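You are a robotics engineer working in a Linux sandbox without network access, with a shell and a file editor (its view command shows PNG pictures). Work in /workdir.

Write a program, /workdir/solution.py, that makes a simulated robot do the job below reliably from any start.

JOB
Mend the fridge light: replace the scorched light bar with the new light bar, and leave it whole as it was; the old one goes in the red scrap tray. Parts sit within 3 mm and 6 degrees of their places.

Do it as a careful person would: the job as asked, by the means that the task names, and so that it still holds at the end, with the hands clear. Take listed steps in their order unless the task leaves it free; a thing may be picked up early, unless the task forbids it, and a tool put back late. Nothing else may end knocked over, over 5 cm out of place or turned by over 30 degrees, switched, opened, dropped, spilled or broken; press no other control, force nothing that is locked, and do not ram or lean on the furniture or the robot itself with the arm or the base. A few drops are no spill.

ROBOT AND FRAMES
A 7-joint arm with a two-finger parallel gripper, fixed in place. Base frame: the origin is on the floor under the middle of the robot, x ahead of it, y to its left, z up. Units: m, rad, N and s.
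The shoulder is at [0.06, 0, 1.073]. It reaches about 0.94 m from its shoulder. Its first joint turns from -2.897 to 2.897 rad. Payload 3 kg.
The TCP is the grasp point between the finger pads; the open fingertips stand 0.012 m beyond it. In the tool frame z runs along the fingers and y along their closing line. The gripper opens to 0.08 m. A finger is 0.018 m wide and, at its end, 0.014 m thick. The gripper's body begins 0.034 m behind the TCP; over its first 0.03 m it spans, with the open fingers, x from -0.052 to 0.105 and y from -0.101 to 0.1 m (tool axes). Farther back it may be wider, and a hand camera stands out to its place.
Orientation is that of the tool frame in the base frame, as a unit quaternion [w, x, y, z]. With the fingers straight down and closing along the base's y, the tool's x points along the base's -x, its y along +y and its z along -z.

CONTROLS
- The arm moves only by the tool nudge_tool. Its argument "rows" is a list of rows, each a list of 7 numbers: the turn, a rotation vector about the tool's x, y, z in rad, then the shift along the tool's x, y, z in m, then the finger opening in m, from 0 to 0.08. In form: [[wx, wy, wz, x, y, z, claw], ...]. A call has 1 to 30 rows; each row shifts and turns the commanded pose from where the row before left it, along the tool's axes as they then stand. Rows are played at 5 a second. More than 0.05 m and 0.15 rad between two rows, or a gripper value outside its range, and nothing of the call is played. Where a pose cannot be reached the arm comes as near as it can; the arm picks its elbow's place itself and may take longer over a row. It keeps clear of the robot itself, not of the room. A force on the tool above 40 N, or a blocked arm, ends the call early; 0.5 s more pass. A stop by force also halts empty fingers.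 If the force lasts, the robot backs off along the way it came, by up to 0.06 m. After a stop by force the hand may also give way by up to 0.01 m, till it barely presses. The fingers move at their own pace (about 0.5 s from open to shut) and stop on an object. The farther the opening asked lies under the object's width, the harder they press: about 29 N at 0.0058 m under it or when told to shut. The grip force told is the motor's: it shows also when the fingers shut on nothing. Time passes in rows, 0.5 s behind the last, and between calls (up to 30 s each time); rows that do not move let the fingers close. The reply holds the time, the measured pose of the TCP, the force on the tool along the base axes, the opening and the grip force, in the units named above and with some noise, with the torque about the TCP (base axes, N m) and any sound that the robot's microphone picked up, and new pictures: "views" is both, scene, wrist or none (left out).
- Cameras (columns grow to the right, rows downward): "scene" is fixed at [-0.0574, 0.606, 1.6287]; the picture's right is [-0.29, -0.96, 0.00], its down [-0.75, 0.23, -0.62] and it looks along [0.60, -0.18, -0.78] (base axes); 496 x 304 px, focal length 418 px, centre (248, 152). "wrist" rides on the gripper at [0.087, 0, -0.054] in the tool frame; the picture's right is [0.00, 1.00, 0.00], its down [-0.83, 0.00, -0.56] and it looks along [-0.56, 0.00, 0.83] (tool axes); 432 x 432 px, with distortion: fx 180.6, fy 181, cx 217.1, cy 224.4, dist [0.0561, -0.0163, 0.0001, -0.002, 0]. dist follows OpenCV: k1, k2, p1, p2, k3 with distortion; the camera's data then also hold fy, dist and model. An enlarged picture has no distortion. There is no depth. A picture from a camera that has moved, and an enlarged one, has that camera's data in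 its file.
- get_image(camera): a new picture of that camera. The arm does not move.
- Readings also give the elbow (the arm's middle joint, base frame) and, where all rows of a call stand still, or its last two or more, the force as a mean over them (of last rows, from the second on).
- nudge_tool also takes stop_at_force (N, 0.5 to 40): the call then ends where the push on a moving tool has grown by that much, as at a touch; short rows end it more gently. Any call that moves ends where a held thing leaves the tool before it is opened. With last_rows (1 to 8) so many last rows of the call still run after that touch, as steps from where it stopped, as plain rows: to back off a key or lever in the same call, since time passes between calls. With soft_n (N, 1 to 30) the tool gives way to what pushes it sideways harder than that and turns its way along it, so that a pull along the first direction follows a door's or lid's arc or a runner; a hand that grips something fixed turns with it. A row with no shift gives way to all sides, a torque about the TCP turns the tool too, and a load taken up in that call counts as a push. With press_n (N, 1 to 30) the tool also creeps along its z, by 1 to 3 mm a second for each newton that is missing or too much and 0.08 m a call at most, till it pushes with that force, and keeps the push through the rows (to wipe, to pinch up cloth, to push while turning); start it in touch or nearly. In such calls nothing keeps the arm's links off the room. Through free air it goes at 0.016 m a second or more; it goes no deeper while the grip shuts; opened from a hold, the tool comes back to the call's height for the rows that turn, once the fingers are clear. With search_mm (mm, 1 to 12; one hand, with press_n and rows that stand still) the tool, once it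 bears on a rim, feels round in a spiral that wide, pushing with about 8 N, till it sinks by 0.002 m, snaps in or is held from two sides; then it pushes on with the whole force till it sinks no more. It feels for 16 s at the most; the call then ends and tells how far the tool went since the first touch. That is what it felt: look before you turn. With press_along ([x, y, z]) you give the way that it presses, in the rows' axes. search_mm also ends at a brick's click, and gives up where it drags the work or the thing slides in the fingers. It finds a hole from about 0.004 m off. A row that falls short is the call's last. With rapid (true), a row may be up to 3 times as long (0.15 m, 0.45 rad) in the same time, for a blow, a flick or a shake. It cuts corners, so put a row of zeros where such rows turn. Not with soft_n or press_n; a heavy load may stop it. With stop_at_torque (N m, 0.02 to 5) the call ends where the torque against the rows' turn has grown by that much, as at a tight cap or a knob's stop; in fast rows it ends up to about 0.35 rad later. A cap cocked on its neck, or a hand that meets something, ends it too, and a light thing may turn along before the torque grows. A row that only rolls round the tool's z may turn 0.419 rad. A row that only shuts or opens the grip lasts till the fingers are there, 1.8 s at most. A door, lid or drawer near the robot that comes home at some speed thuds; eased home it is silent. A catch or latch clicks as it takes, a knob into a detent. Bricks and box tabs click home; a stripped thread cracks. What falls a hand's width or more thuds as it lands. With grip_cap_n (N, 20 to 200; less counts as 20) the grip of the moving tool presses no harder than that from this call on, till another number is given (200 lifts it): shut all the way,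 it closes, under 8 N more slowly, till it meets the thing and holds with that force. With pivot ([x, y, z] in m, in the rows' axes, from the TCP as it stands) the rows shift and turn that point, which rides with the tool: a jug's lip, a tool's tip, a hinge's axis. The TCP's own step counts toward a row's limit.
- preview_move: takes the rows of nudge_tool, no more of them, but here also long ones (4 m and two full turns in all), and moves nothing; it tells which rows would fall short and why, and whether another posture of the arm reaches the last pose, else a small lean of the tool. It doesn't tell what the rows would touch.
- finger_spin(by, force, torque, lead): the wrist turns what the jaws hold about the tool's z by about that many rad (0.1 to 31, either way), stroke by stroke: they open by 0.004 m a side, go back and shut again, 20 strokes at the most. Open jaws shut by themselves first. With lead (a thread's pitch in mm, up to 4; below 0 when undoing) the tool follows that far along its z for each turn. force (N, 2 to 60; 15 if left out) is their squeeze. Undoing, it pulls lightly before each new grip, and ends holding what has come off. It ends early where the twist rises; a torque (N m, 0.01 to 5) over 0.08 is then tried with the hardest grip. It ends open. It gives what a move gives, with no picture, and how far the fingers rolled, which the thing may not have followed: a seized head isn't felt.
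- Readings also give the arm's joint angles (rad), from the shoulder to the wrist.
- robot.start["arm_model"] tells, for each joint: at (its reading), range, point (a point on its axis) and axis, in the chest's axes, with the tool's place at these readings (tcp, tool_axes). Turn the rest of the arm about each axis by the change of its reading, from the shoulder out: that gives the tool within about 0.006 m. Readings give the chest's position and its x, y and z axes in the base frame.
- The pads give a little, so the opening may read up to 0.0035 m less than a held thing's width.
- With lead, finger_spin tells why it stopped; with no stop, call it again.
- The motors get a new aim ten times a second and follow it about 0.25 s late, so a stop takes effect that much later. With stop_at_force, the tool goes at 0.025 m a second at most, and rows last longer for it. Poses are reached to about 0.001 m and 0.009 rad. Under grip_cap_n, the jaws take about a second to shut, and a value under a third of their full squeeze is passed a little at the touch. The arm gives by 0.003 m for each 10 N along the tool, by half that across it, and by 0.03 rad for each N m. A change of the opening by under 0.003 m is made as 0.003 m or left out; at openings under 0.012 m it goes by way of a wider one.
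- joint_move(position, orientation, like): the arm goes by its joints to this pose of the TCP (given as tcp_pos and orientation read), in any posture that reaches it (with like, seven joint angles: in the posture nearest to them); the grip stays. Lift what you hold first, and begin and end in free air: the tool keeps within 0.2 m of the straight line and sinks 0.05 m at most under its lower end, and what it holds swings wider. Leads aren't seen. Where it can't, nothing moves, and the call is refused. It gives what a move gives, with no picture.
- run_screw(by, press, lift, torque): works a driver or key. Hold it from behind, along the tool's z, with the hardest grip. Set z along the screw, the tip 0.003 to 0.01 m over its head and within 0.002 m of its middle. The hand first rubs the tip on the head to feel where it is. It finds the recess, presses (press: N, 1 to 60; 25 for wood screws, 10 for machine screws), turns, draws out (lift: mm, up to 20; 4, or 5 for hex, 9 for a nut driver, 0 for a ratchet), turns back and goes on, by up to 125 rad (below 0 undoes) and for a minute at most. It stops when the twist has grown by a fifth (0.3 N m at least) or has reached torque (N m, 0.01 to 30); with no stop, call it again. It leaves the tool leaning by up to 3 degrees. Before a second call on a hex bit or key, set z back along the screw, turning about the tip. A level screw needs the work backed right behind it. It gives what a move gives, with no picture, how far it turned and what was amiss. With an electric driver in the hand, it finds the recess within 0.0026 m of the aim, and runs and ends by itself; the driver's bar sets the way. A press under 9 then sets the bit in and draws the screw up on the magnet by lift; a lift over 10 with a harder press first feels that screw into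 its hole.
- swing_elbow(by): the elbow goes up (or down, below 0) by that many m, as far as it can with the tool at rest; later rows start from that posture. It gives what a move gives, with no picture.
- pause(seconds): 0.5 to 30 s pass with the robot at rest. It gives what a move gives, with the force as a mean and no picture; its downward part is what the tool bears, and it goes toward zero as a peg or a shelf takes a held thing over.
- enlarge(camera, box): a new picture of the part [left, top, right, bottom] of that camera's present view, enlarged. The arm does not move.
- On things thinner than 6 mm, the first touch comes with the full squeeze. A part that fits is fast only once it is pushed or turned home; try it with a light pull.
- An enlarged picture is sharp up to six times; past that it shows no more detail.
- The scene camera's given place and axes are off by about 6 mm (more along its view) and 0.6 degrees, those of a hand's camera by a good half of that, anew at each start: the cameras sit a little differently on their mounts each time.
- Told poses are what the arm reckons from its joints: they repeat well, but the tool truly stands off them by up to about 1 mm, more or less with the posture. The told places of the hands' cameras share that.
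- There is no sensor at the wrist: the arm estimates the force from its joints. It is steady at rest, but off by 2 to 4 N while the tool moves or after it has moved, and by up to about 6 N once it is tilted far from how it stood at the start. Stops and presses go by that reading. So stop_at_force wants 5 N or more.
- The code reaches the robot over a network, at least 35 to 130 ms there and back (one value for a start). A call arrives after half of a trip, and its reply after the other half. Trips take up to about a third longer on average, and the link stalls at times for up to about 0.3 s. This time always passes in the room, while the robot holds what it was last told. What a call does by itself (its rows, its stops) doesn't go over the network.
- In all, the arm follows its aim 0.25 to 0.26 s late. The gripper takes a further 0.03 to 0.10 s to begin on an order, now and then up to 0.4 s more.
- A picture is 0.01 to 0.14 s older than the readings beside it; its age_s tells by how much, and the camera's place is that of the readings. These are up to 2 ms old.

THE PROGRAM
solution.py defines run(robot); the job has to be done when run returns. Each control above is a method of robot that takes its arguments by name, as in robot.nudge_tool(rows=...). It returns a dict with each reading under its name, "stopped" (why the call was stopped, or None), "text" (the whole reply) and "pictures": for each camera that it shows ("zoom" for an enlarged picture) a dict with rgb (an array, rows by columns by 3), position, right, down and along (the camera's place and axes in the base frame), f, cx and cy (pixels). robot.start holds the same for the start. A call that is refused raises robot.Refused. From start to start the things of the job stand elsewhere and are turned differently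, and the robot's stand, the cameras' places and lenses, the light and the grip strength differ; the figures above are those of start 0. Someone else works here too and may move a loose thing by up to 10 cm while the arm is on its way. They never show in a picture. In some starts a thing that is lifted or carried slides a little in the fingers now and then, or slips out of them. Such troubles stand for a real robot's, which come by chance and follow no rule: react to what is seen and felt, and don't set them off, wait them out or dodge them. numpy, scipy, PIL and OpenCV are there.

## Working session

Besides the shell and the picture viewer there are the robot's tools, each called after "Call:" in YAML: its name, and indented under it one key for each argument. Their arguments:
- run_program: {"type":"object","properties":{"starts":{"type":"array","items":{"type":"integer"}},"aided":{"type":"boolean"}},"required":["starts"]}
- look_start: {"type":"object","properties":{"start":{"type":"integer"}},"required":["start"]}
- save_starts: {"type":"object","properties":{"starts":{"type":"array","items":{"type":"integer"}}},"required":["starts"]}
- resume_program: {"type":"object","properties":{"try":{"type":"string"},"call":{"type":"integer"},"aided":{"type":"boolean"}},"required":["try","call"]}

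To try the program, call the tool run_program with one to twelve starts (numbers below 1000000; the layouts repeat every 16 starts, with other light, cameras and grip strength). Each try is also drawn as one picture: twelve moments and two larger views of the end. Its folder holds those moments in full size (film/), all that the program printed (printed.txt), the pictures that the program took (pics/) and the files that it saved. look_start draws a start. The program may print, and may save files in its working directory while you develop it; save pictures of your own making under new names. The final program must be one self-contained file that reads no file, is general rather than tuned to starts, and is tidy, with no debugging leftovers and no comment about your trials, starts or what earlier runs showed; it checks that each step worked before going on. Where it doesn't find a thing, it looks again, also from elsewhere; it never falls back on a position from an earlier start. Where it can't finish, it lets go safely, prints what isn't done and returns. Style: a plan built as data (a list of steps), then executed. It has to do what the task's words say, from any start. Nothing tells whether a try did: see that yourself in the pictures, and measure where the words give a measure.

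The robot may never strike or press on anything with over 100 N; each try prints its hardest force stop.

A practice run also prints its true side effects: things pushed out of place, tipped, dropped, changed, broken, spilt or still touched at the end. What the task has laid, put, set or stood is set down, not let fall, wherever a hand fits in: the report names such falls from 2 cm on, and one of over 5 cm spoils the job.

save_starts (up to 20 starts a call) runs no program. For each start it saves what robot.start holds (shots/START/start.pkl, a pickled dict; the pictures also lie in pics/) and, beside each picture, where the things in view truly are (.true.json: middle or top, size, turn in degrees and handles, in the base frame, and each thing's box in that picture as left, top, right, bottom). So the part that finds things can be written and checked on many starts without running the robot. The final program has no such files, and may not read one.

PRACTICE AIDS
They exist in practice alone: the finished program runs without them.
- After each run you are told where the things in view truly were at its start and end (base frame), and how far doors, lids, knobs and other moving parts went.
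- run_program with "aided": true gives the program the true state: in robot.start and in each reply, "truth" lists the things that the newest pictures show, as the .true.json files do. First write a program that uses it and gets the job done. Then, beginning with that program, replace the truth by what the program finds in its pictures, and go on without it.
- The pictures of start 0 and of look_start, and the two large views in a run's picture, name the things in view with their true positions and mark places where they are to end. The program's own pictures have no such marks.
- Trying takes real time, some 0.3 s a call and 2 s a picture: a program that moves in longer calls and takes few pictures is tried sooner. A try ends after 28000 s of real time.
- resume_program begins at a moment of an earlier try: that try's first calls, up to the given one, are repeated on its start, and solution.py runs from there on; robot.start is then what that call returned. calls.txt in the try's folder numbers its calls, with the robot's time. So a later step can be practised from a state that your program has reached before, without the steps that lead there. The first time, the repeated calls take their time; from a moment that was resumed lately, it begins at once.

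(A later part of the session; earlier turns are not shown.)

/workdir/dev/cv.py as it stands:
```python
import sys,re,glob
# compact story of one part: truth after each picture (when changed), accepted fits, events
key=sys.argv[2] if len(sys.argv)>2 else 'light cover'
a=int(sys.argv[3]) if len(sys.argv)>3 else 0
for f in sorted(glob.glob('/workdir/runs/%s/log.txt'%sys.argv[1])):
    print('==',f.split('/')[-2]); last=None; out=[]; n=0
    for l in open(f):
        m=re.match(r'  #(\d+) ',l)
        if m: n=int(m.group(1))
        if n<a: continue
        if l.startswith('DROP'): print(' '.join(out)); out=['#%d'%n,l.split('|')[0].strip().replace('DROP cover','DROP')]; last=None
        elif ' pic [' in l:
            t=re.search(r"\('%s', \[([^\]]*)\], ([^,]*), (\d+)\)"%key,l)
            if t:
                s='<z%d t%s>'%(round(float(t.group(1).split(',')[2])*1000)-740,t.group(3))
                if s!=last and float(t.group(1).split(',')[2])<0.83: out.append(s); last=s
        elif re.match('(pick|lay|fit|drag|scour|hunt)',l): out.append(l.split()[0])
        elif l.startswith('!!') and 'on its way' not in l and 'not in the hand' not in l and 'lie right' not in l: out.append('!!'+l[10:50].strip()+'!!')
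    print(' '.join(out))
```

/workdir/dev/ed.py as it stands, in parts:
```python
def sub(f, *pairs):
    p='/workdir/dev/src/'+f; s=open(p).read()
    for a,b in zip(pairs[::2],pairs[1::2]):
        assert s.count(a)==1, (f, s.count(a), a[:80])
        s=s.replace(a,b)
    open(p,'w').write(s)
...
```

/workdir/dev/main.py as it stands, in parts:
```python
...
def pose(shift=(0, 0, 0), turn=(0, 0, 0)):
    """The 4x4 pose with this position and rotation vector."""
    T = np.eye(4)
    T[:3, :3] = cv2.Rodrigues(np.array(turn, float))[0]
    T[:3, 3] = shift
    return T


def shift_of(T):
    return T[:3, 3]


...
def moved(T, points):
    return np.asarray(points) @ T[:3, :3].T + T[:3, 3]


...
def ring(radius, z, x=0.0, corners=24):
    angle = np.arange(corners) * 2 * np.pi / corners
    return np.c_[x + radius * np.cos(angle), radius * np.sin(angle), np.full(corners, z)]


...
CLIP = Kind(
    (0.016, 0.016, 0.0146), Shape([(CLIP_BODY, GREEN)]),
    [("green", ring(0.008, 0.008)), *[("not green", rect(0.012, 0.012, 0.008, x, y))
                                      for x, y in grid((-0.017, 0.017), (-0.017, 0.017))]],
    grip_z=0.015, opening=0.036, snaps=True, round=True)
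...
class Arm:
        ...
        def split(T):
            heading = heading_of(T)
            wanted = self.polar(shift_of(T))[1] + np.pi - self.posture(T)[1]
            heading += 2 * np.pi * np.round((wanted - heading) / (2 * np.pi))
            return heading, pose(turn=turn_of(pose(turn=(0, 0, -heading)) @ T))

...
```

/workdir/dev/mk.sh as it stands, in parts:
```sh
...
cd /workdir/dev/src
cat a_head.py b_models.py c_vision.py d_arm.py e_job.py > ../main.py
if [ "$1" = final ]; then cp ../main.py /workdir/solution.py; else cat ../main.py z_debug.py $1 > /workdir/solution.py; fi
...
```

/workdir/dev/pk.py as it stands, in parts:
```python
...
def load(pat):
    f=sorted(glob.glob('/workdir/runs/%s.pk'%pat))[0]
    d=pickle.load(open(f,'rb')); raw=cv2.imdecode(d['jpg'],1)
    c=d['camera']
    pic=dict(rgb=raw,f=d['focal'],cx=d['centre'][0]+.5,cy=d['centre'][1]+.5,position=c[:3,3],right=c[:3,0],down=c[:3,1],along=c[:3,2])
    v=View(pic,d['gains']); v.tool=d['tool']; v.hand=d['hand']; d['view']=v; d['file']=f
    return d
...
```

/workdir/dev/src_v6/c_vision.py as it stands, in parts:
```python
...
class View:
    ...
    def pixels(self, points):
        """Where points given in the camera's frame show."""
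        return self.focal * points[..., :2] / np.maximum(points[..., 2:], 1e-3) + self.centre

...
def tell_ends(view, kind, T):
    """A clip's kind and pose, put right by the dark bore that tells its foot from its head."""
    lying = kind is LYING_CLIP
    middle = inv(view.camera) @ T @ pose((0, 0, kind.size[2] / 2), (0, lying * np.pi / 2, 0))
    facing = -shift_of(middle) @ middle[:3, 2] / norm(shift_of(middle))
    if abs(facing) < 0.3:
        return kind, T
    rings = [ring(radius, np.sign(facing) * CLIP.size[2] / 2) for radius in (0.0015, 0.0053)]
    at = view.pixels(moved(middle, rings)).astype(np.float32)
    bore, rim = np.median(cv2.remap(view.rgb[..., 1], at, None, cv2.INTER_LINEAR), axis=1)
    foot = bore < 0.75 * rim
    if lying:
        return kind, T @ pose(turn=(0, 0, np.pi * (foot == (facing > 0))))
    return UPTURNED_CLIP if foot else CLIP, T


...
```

View /workdir/pics/m1.png

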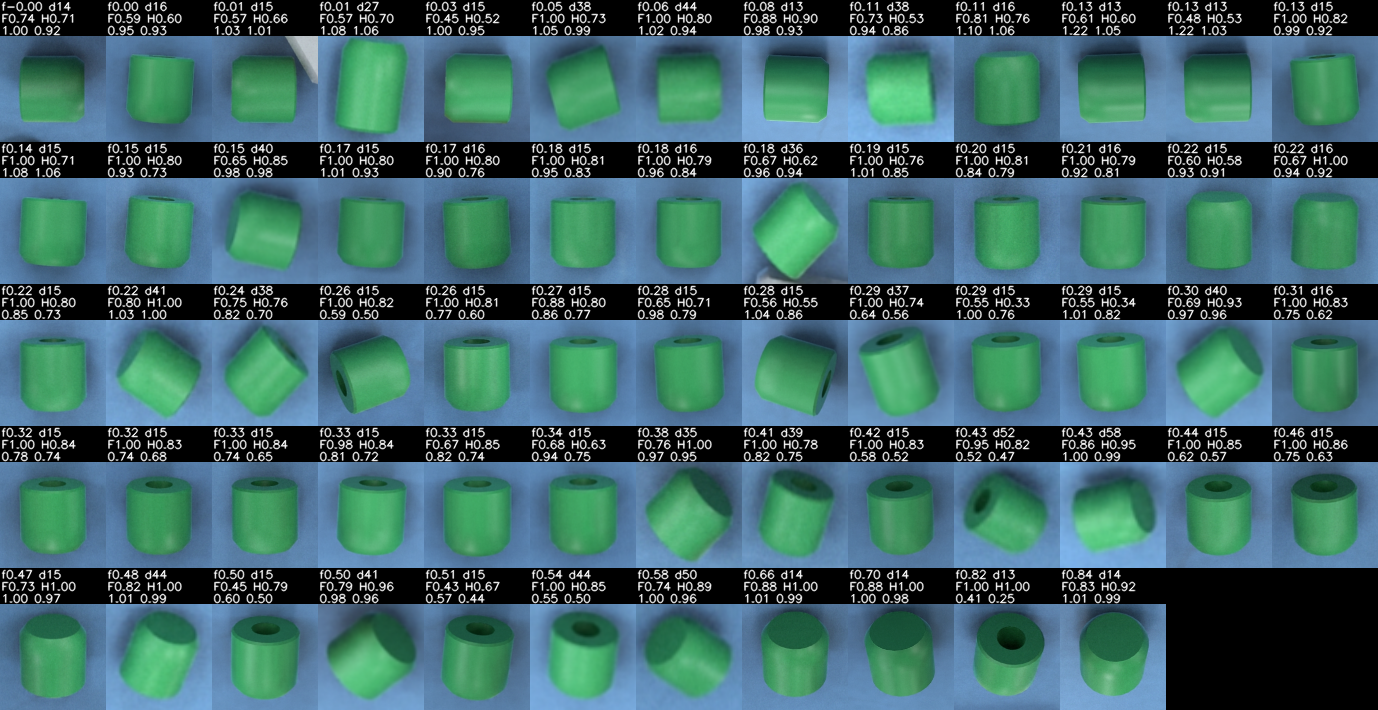

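```bash
cd /workdir; PYTHONPATH=dev python3 - <<'EOF'
from ed import *
sub('c_vision.py',
"""    if abs(facing) < 0.3:
        return kind, T
    rings = [ring(radius, np.sign(facing) * CLIP.size[2] / 2) for radius in (0.0015, 0.0053)]
    at = view.pixels(moved(middle, rings)).astype(np.float32)
    bore, rim = np.median(cv2.remap(view.rgb[..., 1], at, None, cv2.INTER_LINEAR), axis=1)
    foot = bore < 0.75 * rim
""",
"""    if abs(facing) < 0.25:
        return kind, T
    end = np.sign(facing) * CLIP.size[2] / 2
    rings = [ring(radius, end) for radius in (0.0008, 0.0016, 0.0024, 0.0053)]
    at = view.pixels(moved(middle, rings)).astype(np.float32)
    *bore, rim = cv2.remap(view.rgb[..., 1], at, None, cv2.INTER_LINEAR)
    foot = np.percentile(bore, 15) < (0.88 if lying else 0.8) * np.median(rim)
""")
EOF
dev/mk.sh; cd dev; cat > t13.py <<'EOF'
from pk import *
R={0:[],180:[]}
for f in sorted(glob.glob('/workdir/runs/0[234]*/fit/*CLIP.pk')):
    if 'LYING' in f: continue
    d=pickle.load(open(f,'rb'))
    if d['sup']<0.6 or d.get('more') or d['slack'][0]!=0.02: continue
    tr=[t for t in d.get('truth') or [] if t['name']=='push clip' and norm(np.array(t['centre'])[:2]-d['T'][:2,3])<0.012]
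    if not tr or tr[0]['tilt'] not in (0,1,179,180): continue
    d=load(f[len('/workdir/runs/'):-3]); v=d['view']
    middle=inv(v.camera)@d['T']@pose((0,0,0.0073)); facing=-shift_of(middle)@middle[:3,2]/norm(shift_of(middle))
    at=v.pixels(moved(middle,[ring(r,0.0073) for r in (0.0008,0.0016,0.0024,0.0053)])).astype(np.float32)
    *bore,rim=cv2.remap(v.rgb[...,1],at,None,cv2.INTER_LINEAR)
    R[180*(tr[0]['tilt']>90)].append((round(float(np.percentile(bore,15)/np.median(rim)),2),round(float(facing),2),f.split('/')[3][:3]+f.split('/')[3][9:]+'_'+f.split('/')[-1][:3]))
print(len(R[0]),sorted(R[0])[:8]); print(len(R[180]),sorted(R[180])[-8:])
EOF
python3 t13.py
```

```text
1548 dev/main.py
332 [(0.96, 0.78, '042134_162'), (0.96, 0.8, '040118_077'), (0.97, 0.61, '0312_138'), (0.97, 0.62, '0325_104'), (0.97, 0.77, '0202_070'), (0.97, 0.77, '0207_062'), (0.97, 0.78, '0207_166'), (0.97, 0.78, '0259_266')]
20 [(0.3, 0.59, '0327_135'), (0.3, 0.97, '0319_081'), (0.31, 0.97, '0319_081'), (0.33, 0.98, '0278_088'), (0.34, 0.98, '0220_082'), (0.35, 0.98, '0325_080'), (0.37, 0.98, '0220_082'), (0.39, 0.98, '03212_080')]
```

```bash
cd /workdir; PYTHONPATH=dev python3 - <<'EOF'
from ed import *
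sub('c_vision.py', "(0.88 if lying else 0.8) * np.median(rim)", "0.88 * np.median(rim)")
EOF
dev/drop.sh 0.8 2 "clip"
```

```text
1548 dev/main.py
```

Call:
run_program:
  starts: [158,160,161,163,165,168,169,171]
  aided: true

```text
start 158: the program ran to its end; ended at 696 s after 348 calls; force stops 0; side effects: none; picture: runs/045_start158/film.png
truly, at the start (base frame, m): new light bar middle [0.497, 0.573, 0.746], turned -5.0 degrees; reflector middle [0.307, 0.661, 0.792], turned -45.0 degrees; diffuser middle [0.307, 0.661, 0.802], turned -45.0 degrees; push clip middle [0.268, 0.701, 0.804], turned -45.0 degrees; push clip middle [0.347, 0.622, 0.804], turned -45.0 degrees; light cover middle [0.307, 0.661, 0.795], turned -45.0 degrees; scorched light bar middle [0.307, 0.661, 0.78], turned -45.0 degrees; red scrap tray top [0.424, 0.384, 0.744], turned -84.0 degrees; scrap tray middle [0.424, 0.384, 0.752], turned -84.0 degrees
truly, at the end (base frame, m): new light bar middle [0.308, 0.662, 0.78], turned -45.0 degrees; reflector middle [0.308, 0.662, 0.792], turned -45.0 degrees; diffuser middle [0.308, 0.661, 0.802], turned -45.0 degrees; push clip middle [0.268, 0.701, 0.804], turned -55.0 degrees; push clip middle [0.347, 0.622, 0.804], turned -60.0 degrees; light cover middle [0.307, 0.661, 0.795], turned -45.0 degrees; scorched light bar middle [0.424, 0.384, 0.75], turned -84.0 degrees; red scrap tray top [0.424, 0.384, 0.744], turned -84.0 degrees; scrap tray middle [0.424, 0.384, 0.752], turned -84.0 degrees
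The light is mended and the scorched bar is in the scrap tray.
calls 348 pics 78 ['the arm was stopped on its way', 'the second clip is not in the hand', 'the arm was stopped on its way', 'the second clip is not in the hand', 'the second clip does not lie right', 'the second clip does not lie right', 'the second clip does not lie right', 'the second clip does not lie right', 'the second clip does not lie right', 'the second clip does not lie right', 'the second clip does not lie right', 'the arm was stopped on its way', 'the first clip is not in the hand']

start 160: the program ran to its end; ended at 569 s after 278 calls; force stops 0; side effects: none; picture: runs/045_start160/film.png
truly, at the start (base frame, m): new light bar middle [0.74, 0.565, 0.746], turned 85.0 degrees; reflector middle [0.414, 0.626, 0.792], turned -45.0 degrees; diffuser middle [0.414, 0.626, 0.802], turned -45.0 degrees; push clip middle [0.374, 0.665, 0.804], turned -45.0 degrees; push clip middle [0.453, 0.586, 0.804], turned -45.0 degrees; light cover middle [0.414, 0.626, 0.795], turned -45.0 degrees; scorched light bar middle [0.414, 0.626, 0.78], turned -45.0 degrees; red scrap tray top [0.502, 0.373, 0.744], turned -63.0 degrees
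truly, at the end (base frame, m): new light bar middle [0.414, 0.626, 0.78], turned 135.0 degrees; reflector middle [0.414, 0.626, 0.792], turned -45.0 degrees; diffuser middle [0.414, 0.627, 0.802], turned -45.0 degrees; push clip middle [0.374, 0.665, 0.804], turned 60.0 degrees; push clip middle [0.453, 0.586, 0.804], turned -24.0 degrees; light cover middle [0.414, 0.626, 0.795], turned -45.0 degrees; scorched light bar middle [0.503, 0.373, 0.75], turned -63.0 degrees; red scrap tray top [0.502, 0.373, 0.744], turned -63.0 degrees; scrap tray middle [0.502, 0.373, 0.752], turned -63.0 degrees; leaflet middle [0.581, 0.82, 0.873], turned -32.0 degrees
The light is mended and the scorched bar is in the scrap tray.
calls 278 pics 64 ['the arm was stopped on its way', 'the first clip is not in the hand', 'the arm was stopped on its way', 'the first clip is not in the hand', 'the first clip does not lie right', 'the first clip does not lie right', 'the arm was stopped on its way', 'the second clip is not in the hand', 'the new bar does not lie right']

start 161: the program ran to its end; ended at 169 s after 67 calls; force stops 0; side effects: none; picture: runs/045_start161/film.png
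truly, at the start (base frame, m): new light bar middle [0.353, 0.587, 0.746], turned 34.0 degrees; reflector middle [0.272, 0.697, 0.792], turned -45.0 degrees; diffuser middle [0.272, 0.697, 0.802], turned -45.0 degrees; push clip middle [0.233, 0.736, 0.804], turned -45.0 degrees; light cover middle [0.272, 0.697, 0.795], turned -45.0 degrees; scorched light bar middle [0.272, 0.697, 0.78], turned -45.0 degrees; red scrap tray top [0.603, 0.637, 0.744], turned -1.0 degrees
truly, at the end (base frame, m): new light bar middle [0.353, 0.587, 0.746], turned 34.0 degrees; reflector middle [0.272, 0.697, 0.792], turned -45.0 degrees; diffuser middle [0.086, 0.777, 0.746], turned -45.0 degrees; push clip middle [0.233, 0.736, 0.804], turned -44.0 degrees; push clip middle [0.336, 0.606, 0.749], turned 175.0 degrees; light cover middle [0.485, 0.52, 0.761], turned -45.0 degrees; scorched light bar middle [0.272, 0.697, 0.78], turned -45.0 degrees; red scrap tray top [0.603, 0.637, 0.744], turned -1.0 degrees
Stopped: the first clip cannot be reached.
Not done: pull the first clip; pull the second clip; lift the reflector off; lay the scorched bar in the scrap tray; set the new bar on the pins; put the reflector back; push the second clip home; push the first clip home; put the diffuser back; snap the cover on.
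calls 67 pics 21 ['the arm was stopped on its way', 'the first clip is not in the hand', 'the first clip cannot be reached', 'the first clip cannot be reached']

start 163: the program ran to its end; ended at 497 s after 281 calls; force stops 0; side effects: none; picture: runs/045_start163/film.png
truly, at the start (base frame, m): new light bar middle [0.82, 0.13, 0.746], turned -174.0 degrees; reflector middle [0.635, 0.45, 0.792], turned -90.0 degrees; diffuser middle [0.635, 0.45, 0.802], turned -90.0 degrees; push clip middle [0.635, 0.506, 0.804], turned -90.0 degrees; push clip middle [0.635, 0.394, 0.804], turned -90.0 degrees; light cover middle [0.635, 0.45, 0.795], turned -90.0 degrees; scorched light bar middle [0.635, 0.45, 0.78], turned -90.0 degrees; red scrap tray top [0.598, 0.107, 0.744], turned -70.0 degrees; scrap tray middle [0.598, 0.107, 0.752], turned -70.0 degrees
truly, at the end (base frame, m): new light bar middle [0.635, 0.451, 0.78], turned -90.0 degrees; reflector middle [0.635, 0.451, 0.792], turned -90.0 degrees; diffuser middle [0.635, 0.451, 0.802], turned -90.0 degrees; push clip middle [0.635, 0.506, 0.804], turned -92.0 degrees; push clip middle [0.635, 0.394, 0.804], turned -152.0 degrees; light cover middle [0.635, 0.45, 0.795], turned -90.0 degrees; scorched light bar middle [0.598, 0.107, 0.75], turned -70.0 degrees; red scrap tray top [0.598, 0.107, 0.744], turned -70.0 degrees; leaflet middle [0.887, 0.422, 0.873], turned -75.0 degrees
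The light is mended and the scorched bar is in the scrap tray.
calls 281 pics 69 ['the arm was stopped on its way', 'the first clip is not in the hand', 'the arm was stopped on its way', 'the first clip is not in the hand', 'the new bar does not go into its seat', 'the arm was stopped on its way', 'the second clip is not in the hand', 'the arm was stopped on its way', 'the second clip is not in the hand', 'the arm was stopped on its way', 'the diffuser is not in the hand']

start 165: the program ran to its end; ended at 584 s after 302 calls; force stops 0; side effects: none; picture: runs/045_start165/film.png
truly, at the start (base frame, m): new light bar middle [0.424, 0.517, 0.746], turned -80.0 degrees; reflector middle [0.272, 0.626, 0.792], turned -45.0 degrees; diffuser middle [0.272, 0.626, 0.802], turned -45.0 degrees; push clip middle [0.233, 0.665, 0.804], turned -45.0 degrees; push clip middle [0.312, 0.586, 0.804], turned -45.0 degrees; light cover middle [0.272, 0.626, 0.795], turned -45.0 degrees; scorched light bar middle [0.272, 0.626, 0.78], turned -45.0 degrees; red scrap tray top [0.296, 0.381, 0.744], turned -48.0 degrees; scrap tray middle [0.296, 0.381, 0.752], turned -48.0 degrees
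truly, at the end (base frame, m): new light bar middle [0.272, 0.626, 0.78], turned -45.0 degrees; reflector middle [0.272, 0.627, 0.792], turned -45.0 degrees; diffuser middle [0.272, 0.627, 0.802], turned -45.0 degrees; push clip middle [0.233, 0.665, 0.804], turned 178.0 degrees; push clip middle [0.312, 0.586, 0.804], turned 26.0 degrees; light cover middle [0.272, 0.626, 0.795], turned -45.0 degrees; scorched light bar middle [0.296, 0.382, 0.75], turned -48.0 degrees; red scrap tray top [0.296, 0.381, 0.744], turned -48.0 degrees; scrap tray middle [0.296, 0.381, 0.752], turned -48.0 degrees
The light is mended and the scorched bar is in the scrap tray.
calls 302 pics 67 ['the arm was stopped on its way', 'the first clip is not in the hand', 'the arm was stopped on its way', 'the first clip is not in the hand', 'the first clip does not lie right', 'the arm was stopped on its way', 'the second clip is not in the hand', 'the second clip does not lie right', 'the second clip does not lie right', 'the arm was stopped on its way', 'the second clip is not in the hand']

start 168: the program ran to its end; ended at 535 s after 287 calls; force stops 0; side effects: none; picture: runs/045_start168/film.png
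truly, at the start (base frame, m): new light bar middle [0.43, 0.579, 0.746], turned 43.0 degrees; reflector middle [0.131, 0.626, 0.792], turned -45.0 degrees; diffuser middle [0.131, 0.626, 0.802], turned -45.0 degrees; push clip middle [0.091, 0.665, 0.804], turned -45.0 degrees; push clip middle [0.17, 0.586, 0.804], turned -45.0 degrees; light cover middle [0.131, 0.626, 0.795], turned -45.0 degrees; scorched light bar middle [0.131, 0.626, 0.78], turned -45.0 degrees; red scrap tray top [0.27, 0.483, 0.744], turned -147.0 degrees; scrap tray middle [0.27, 0.483, 0.752], turned -147.0 degrees
truly, at the end (base frame, m): new light bar middle [0.131, 0.626, 0.78], turned -45.0 degrees; reflector middle [0.131, 0.626, 0.792], turned -45.0 degrees; diffuser middle [0.131, 0.626, 0.802], turned -45.0 degrees; push clip middle [0.091, 0.665, 0.804], turned -87.0 degrees; push clip middle [0.17, 0.586, 0.804], turned -45.0 degrees; light cover middle [0.131, 0.626, 0.795], turned -45.0 degrees; scorched light bar middle [0.27, 0.482, 0.75], turned 34.0 degrees; red scrap tray top [0.27, 0.483, 0.744], turned -147.0 degrees; scrap tray middle [0.27, 0.483, 0.752], turned -147.0 degrees; leaflet middle [0.27, 0.85, 0.873], turned -31.0 degrees
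The light is mended and the scorched bar is in the scrap tray.
calls 287 pics 65 ['the cover is not in the hand', 'the arm was stopped on its way', 'the second clip is not in the hand', 'the arm was stopped on its way', 'the second clip is not in the hand', 'the second clip does not lie right', 'the second clip does not lie right', 'the second clip does not lie right', 'the arm was stopped on its way', 'the scorched bar is not in the hand', 'something is in the way of the first clip']

start 169: the program ran to its end; ended at 424 s after 248 calls; force stops 0; side effects: none; picture: runs/045_start169/film.png
truly, at the start (base frame, m): new light bar middle [0.307, 0.55, 0.746], turned -134.0 degrees; reflector middle [0.307, 0.732, 0.792], turned -45.0 degrees; diffuser middle [0.307, 0.732, 0.802], turned -45.0 degrees; push clip middle [0.268, 0.772, 0.804], turned -45.0 degrees; light cover middle [0.307, 0.732, 0.795], turned -45.0 degrees; red scrap tray top [0.543, 0.554, 0.744], turned 119.0 degrees
truly, at the end (base frame, m): new light bar middle [0.308, 0.732, 0.78], turned -45.0 degrees; reflector middle [0.308, 0.732, 0.792], turned -45.0 degrees; diffuser middle [0.309, 0.732, 0.802], turned -45.0 degrees; push clip middle [0.268, 0.772, 0.804], turned -30.0 degrees; push clip middle [0.347, 0.692, 0.804], turned -24.0 degrees; light cover middle [0.307, 0.732, 0.795], turned -45.0 degrees; scorched light bar middle [0.543, 0.554, 0.75], turned -61.0 degrees; red scrap tray top [0.543, 0.554, 0.744], turned 119.0 degrees
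The light is mended and the scorched bar is in the scrap tray.
calls 248 pics 61 ['the arm was stopped on its way', 'the second clip is not in the hand', 'the arm was stopped on its way', 'the first clip is not in the hand', 'the arm was stopped on its way', 'the first clip is not in the hand']

start 171: the program ran to its end; ended at 557 s after 292 calls; force stops 0; side effects: rw cover on the floor; picture: runs/045_start171/film.png
truly, at the start (base frame, m): new light bar middle [0.717, 0.165, 0.746], turned -167.0 degrees; reflector middle [0.485, 0.5, 0.792], turned -90.0 degrees; diffuser middle [0.485, 0.5, 0.802], turned -90.0 degrees; push clip middle [0.485, 0.556, 0.804], turned -90.0 degrees; push clip middle [0.485, 0.444, 0.804], turned -90.0 degrees; light cover middle [0.485, 0.5, 0.795], turned -90.0 degrees; scorched light bar middle [0.485, 0.5, 0.78], turned -90.0 degrees; red scrap tray top [0.364, 0.325, 0.744], turned -75.0 degrees; scrap tray middle [0.364, 0.325, 0.752], turned -75.0 degrees
truly, at the end (base frame, m): new light bar middle [0.485, 0.5, 0.78], turned -90.0 degrees; reflector middle [0.486, 0.5, 0.792], turned -90.0 degrees; diffuser middle [0.486, 0.5, 0.802], turned -90.0 degrees; push clip middle [0.485, 0.556, 0.804], turned -90.0 degrees; push clip middle [0.485, 0.444, 0.804], turned 94.0 degrees; light cover middle [-0.24, 0.806, 0.021], turned 33.0 degrees; scorched light bar middle [0.364, 0.326, 0.75], turned -75.0 degrees; red scrap tray top [0.364, 0.325, 0.744], turned -75.0 degrees; scrap tray middle [0.364, 0.325, 0.752], turned -75.0 degrees; leaflet middle [0.727, 0.506, 0.873], turned -91.0 degrees
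Stopped: could not find the cover.
Not done: snap the cover on.
calls 292 pics 89 ['the arm was stopped on its way', 'the first clip is not in the hand', 'the arm was stopped on its way', 'the first clip is not in the hand', 'the first clip does not lie right', 'the arm was stopped on its way', 'the second clip is not in the hand', 'the arm was stopped on its way', 'the cover is not in the hand', 'could not find the cover']
```

```bash
cd /workdir; n=$(grep -n "the cover is not in the hand" runs/045_start171/log.txt | head -1 | cut -d: -f1); sed -n "$((n-22)),$((n+8))p" runs/045_start171/log.txt | sed "s/('new light bar.*('light cover/('light cover/" | cut -c1-250; python3 dev/cv.py "045*" 'push clip' | cut -c1-900
```

```text
  #245 t457.9 n2  at -0.6 0.6 72.4 | 1 1 -3  err -0.7 0.7 0.0 | 1 3 -3  F [-0.2, 0.5, -1.5] w46.2/46 g0 q7 -0.27,0.83,0.71  
  #246 t459.0 n3  at -0.3 0.2 112.4 | 1 1 -5  err -0.4 0.3 0.0 | 1 3 -5  F [-1.2, -0.6, -2.7] w46.2/46 g0 q7 -0.30,0.88,0.76  
  #247 t459.8 n1  at -0.3 -0.1 124.3 | 1 1 -5  err -0.3 -0.1 -0.7 | 1 1 -5  F [-0.4, -1.2, -2.9] w46.2/46 g0 q7 -0.31,0.90,0.77  
  #248 pic [115, 70, 331, 286] ('light cover', [0.348, 0.549, 0.761], -90.0, 0) ('scorched light bar', [0.364, 0.326, 0.75], -75.0, 0) ('scrap tray', [0.364, 0.325, 0.752], -75.0, 0)
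    fit JIG sup 1.00  at -0.1 0.0 0.0 | -0 -0 -0  moved -0.1 0.0 0.0 | -0 -0 -0
    fit DIFFUSER sup 1.00  at -0.5 0.8 56.0 | -0 -0 -0  moved -0.6 0.8 0.0 | -0 -0 -0
move cover seat (cpu 63.8)
find cover (cpu 63.8)
  #249 t462.6 n9  at -49.3 -137.6 84.1 | -1 1 4  err 0.3 -0.1 0.2 | -1 -1 3  F [-0.9, -0.3, 0.0] w74.1/74 g0 q7 -0.03,0.78,0.76  
  #250 pic [118, 112, 332, 326] ('light cover', [0.348, 0.549, 0.761], -90.0, 0) ('scorched light bar', [0.364, 0.326, 0.75], -75.0, 0) ('scrap tray', [0.364, 0.325, 0.752], -75.0, 0)
    fit COVER sup 1.00  at -50.0 -137.3 0.1 | -0 4 2  moved -0.4 0.1 0.2 | -0 1 0
pick cover (cpu 64.1)
  #251 t464.0 n3  at -49.8 -136.7 84.4 | -1 1 4  err 0.1 0.6 0.3 | -1 -3 2  F [-0.5, -0.6, -0.2] w74.1/74 g0 q7 -0.03,0.78,0.76  
  #252 t466.8 n11 {'stop_at_force': 6} at -50.3 -136.7 32.6 | -1 1 4  err -0.4 0.6 0.5 | -1 -3 2  F [0.8, -0.8, -1.1] w74.1/74 g0 q7 0.00,0.71,0.68  
  #253 t468.6 n5  at -50.2 -136.8 32.6 | -1 1 4  err -0.3 0.5 0.5 | -1 -3 2  F [0.5, -0.7, -1.3] w50.5/0 g34 q7 0.00,0.72,0.68  
  #254 t469.9 n4  at -50.7 -137.0 84.4 | -1 1 4  err -0.8 0.3 0.3 | -1 -3 2  F [-2.0, 0.3, -4.0] w50.5/0 g34 q7 -0.04,0.78,0.75  
   grip -0.3 -0.4 32.5 | 0 -3 -0
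fit (cpu 64.2)
  #255 t471.4 n13  at -39.9 -109.2 110.6 | -1 1 4  err -39.7 -109.0 0.2 | -1 4 4  F [-2.3, 0.3, -1.4] w0.0/0 g24 q7 -0.10,0.83,0.79 stopped in row 5: the held thing left the tool; the commanded pose is now the measured one 
!! Setback the arm was stopped on its way
move cover seat (cpu 64.2)
  #256 t472.7 n2  at -40.1 -109.0 110.4 | -0 0 4  err -2.4 -6.0 -0.2 | 0 -2 2  F [-2.4, 1.6, -1.4] w74.1/74 g0 q7 -0.10,0.83,0.79  ['heard: thud, thud']
!! Setback the cover is not in the hand
move cover seat (cpu 64.2)
find cover (cpu 64.2)
hunt (cpu 64.2)
  #257 t476.6 n16  at 43.9 -165.2 359.8 | 58 215 -529  err 0.8 -6.0 -0.0 | -1 -0 2  F [-1.2, -0.5, -1.7] w80.0/80 g0 q7 -0.32,0.91,1.02  
  #258 pic [0, 0, 432, 432] ('light cover', [-0.24, 0.806, 0.021], 33.0, 0) ('scorched light bar', [0.364, 0.326, 0.75], -75.0, 0) ('scrap tray', [0.364, 0.325, 0.752], -75.0, 0)
    matches white [[0.861, 0.633, 0.511, -1.57]]
    fit LEAFLET sup 0.45  at -6.4 148.4 0.0 | 0 0 -10  moved 3.8 1.3 0.0 | 0 0 -8
    matches haze [[0.211, 0.471, 0.492, 2.0], [0.196, 0.479, 0.489, 1.1], [0.152, 0.466, 0.549, 2.6], [0.148, 0.489, 0.454, 2.6], [0.127, 0.489, 0.554, 0.5], [0.12, 0.466, 0.567, 1.1], [0.119, 0.486, 0.449, 0.0], [0.101, 0.474, 0.414, 2.0]]
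== 045_start158
hunt <z64 t0> hunt pick lay pick lay pick lay pick lay
#74 DROP second clip -5.9 -30.1 77.7 hunt <z8 t87> pick
#86 DROP second clip 10.2 -92.0 26.6 hunt <z8 t87> pick lay pick lay <z7 t180> hunt pick lay <z8 t87> pick lay pick lay pick lay <z7 t180> hunt pick lay <z8 t87> pick lay <z7 t0> pick lay pick lay pick fit pick fit pick fit <z85 t0> <z64 t0> pick
#293 DROP first clip 113.8 100.2 51.9 hunt <z64 t0> pick fit pick fit pick fit
== 045_start160
hunt <z64 t0> hunt pick lay pick lay pick lay
#60 DROP first clip 94.0 2.1 78.4 hunt <z64 t0> pick lay
#73 DROP first clip 216.2 -0.8 53.2 hunt <z64 t0> pick lay pick lay pick lay pick lay
#127 DROP second clip -91.7 -86.0 78.2 hunt <z7 t0> pick lay pick lay pick lay pick fit pick fit pick fit <z85 t0> <z64 t0> pick fit pick fit pick fit
== 045_start161
hunt <z64 t0> hunt pick lay pick lay pick lay
#60 DROP first clip 108.9 -50.2 78.3 hunt <z64 t0> !!the first clip cannot be reached!! drag !!he first clip cannot be reached!!
== 045_start163
hunt <z64 t0> hunt pick lay pick lay pick lay
#60 DROP first clip 73.3 3.1 78.0 hunt <z64 t0> pick
#73 DROP first clip 55.9 -0.8 79.7 <z64 t0> hunt pick lay pick lay <z60 t0> <z7 t0> pick lay pick lay pick fit !!the new bar does not go into its seat!! fit pick fit pick fit
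#186 DROP second clip -200.0 -150.8 65.0 hunt <z7 t0> pick fit
#199 DROP second clip -199.8 -151.7 78.0 hunt <z7 t0> pick fit <z85 t0> <z64 t0> pick fit pick fit hunt pick fit pick fit
== 045_start165
hunt <z64 t0> hunt pick lay pick lay pick lay
#60 DROP first clip 91.6 -12.5 78.0 hunt <z64 t0> pick
#73 DROP first clip 199.7 63.2 51.2 hunt <z64 t0> pick lay pick lay pick lay
#114 DROP second clip -96.9 -37.6 77.4 hunt <z19 t180> pick lay <z8 t87> pick lay <z8 t90> pick lay
#153 DROP second clip -137.9 -86.6 51.8 hunt <z8 t90> pick lay <z7 t0> pick lay pick lay pick fit pick fit pick fit <z85 t0> <z64 t0> pick fit pick fit pick fit
== 045_start168
hunt <z64 t0> hunt pick lay hunt pick lay pick lay pick lay
#76 DROP second clip -69.7 -32.8 77.9 hunt <z8 t90> pick lay
#89 DROP second clip -67.7 -154.3 54.9 hunt <z8 t87> pick lay <z8 t86> pick lay <z7 t180> pick lay <z8 t89> pick lay <z7 t0> pick lay pick pick lay pick fit pick fit pick fit <z85 t0> <z64 t0> pick !!something is in the way of the first cl!! pick fit pick fit pick fit
== 045_start169
hunt <z64 t0> hunt pick lay pick lay pick lay pick lay <z60 t0> <z7 t0> pick lay pick lay pick fit pick fit pick fit
#153 DROP second clip -211.1 -149.5 65.1 hunt <z7 t0> pick fit <z86 t0> <z64 t0> pick
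#181 DROP first clip 199.6 -125.4 25.8 hunt <z64 t0> pick
#193 DROP first clip 199.5 -121.1 25.2 hunt <z64 t0> pick fit pick fit pick fit
== 045_start171
hunt <z64 t0> hunt pick lay pick lay pick lay
#60 DROP first clip 152.4 21.1 77.7 hunt <z64 t0> pick lay
#73 DROP first clip 144.8 97.7 53.8 hunt <z64 t0> pick lay pick lay pick lay <z59 t0> <z7 t0> pick lay pick lay pick fit pick fit pick fit
#194 DROP second clip 338.4 74.6 65.1 hunt <z7 t0> pick fit <z85 t0> <z64 t0> pick fit pick fit pick fit hunt !!ould not find the cover!!
```

View /workdir/runs/045_start171/film.png

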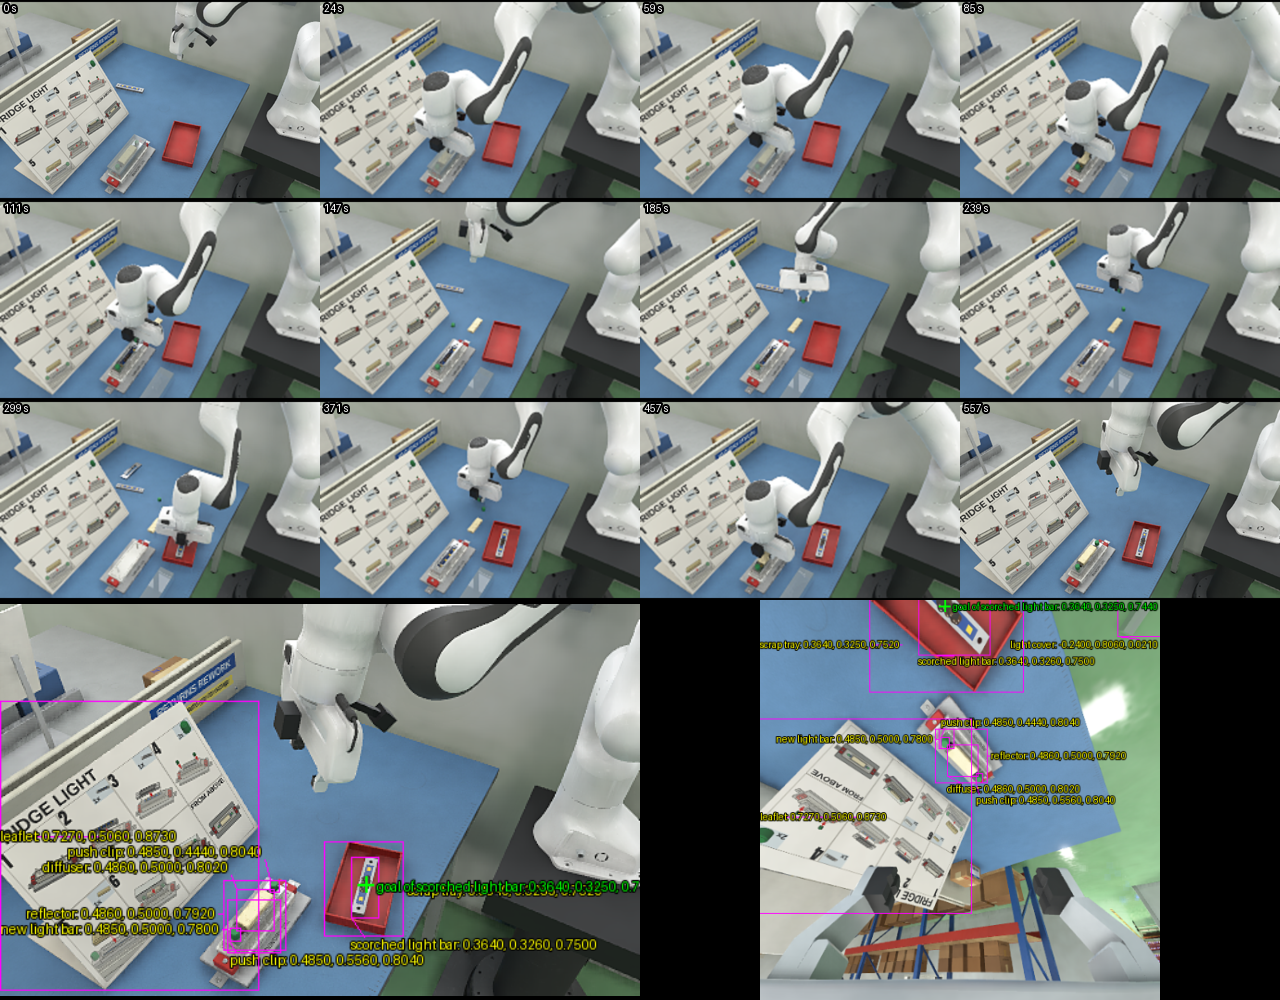

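```bash
cd /workdir; ls; ls dev dev/src; wc -l dev/src/*; ls runs | tail -30
```

```text
dev
pics
runs
shots
solution.py
start0
dev:
base.py
bend.py
cal1.py
cal2.py
cal3.py
cal4.py
cal5.pk
cv.py
dims.py
dr.py
drop.sh
ed.py
ev.py
fence.py
final_v1.py
hand.py
lg.py
lg.sh
main.py
maps.py
maps2.py
mk.sh
mont.py
off1.py
off2.py
pk.py
slot.sh
solution_flip.py
src
src_v1
src_v2
src_v3
src_v4
src_v5
src_v6
sup.py
t1.py
t10.py
t11.pk
t11.py
t12.py
t13.py
t2.py
t3.py
t4.py
t5.py
t6.py
t7.py
t8.py
t9.py
t_c.py
t_z.py
t_z2.py
vis0.py

dev/src:
a_head.py
b_models.py
c_vision.py
d_arm.py
e_job.py
x_cover.py
x_drop.py
x_flip.py
x_inject.py
x_run.py
x_settle.py
x_stat.py
x_t.py
z_debug.py
  119 dev/src/a_head.py
  195 dev/src/b_models.py
  364 dev/src/c_vision.py
  155 dev/src/d_arm.py
  715 dev/src/e_job.py
    8 dev/src/x_cover.py
   36 dev/src/x_drop.py
   21 dev/src/x_flip.py
    8 dev/src/x_inject.py
   37 dev/src/x_run.py
   26 dev/src/x_settle.py
   60 dev/src/x_stat.py
   12 dev/src/x_t.py
   91 dev/src/z_debug.py
 1847 total
042_start131
042_start132
042_start133
042_start134
042_start135
042_start136
042_start139
042_start143
042_start153
043_start1000
043_start1001
043_start1002
043_start1003
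043_start1004
043_start1005
043_start1006
043_start1007
043_start1008
043_start1009
043_start1010
043_start1011
044_start1006
045_start158
045_start160
045_start161
045_start163
045_start165
045_start168
045_start169
045_start171
```

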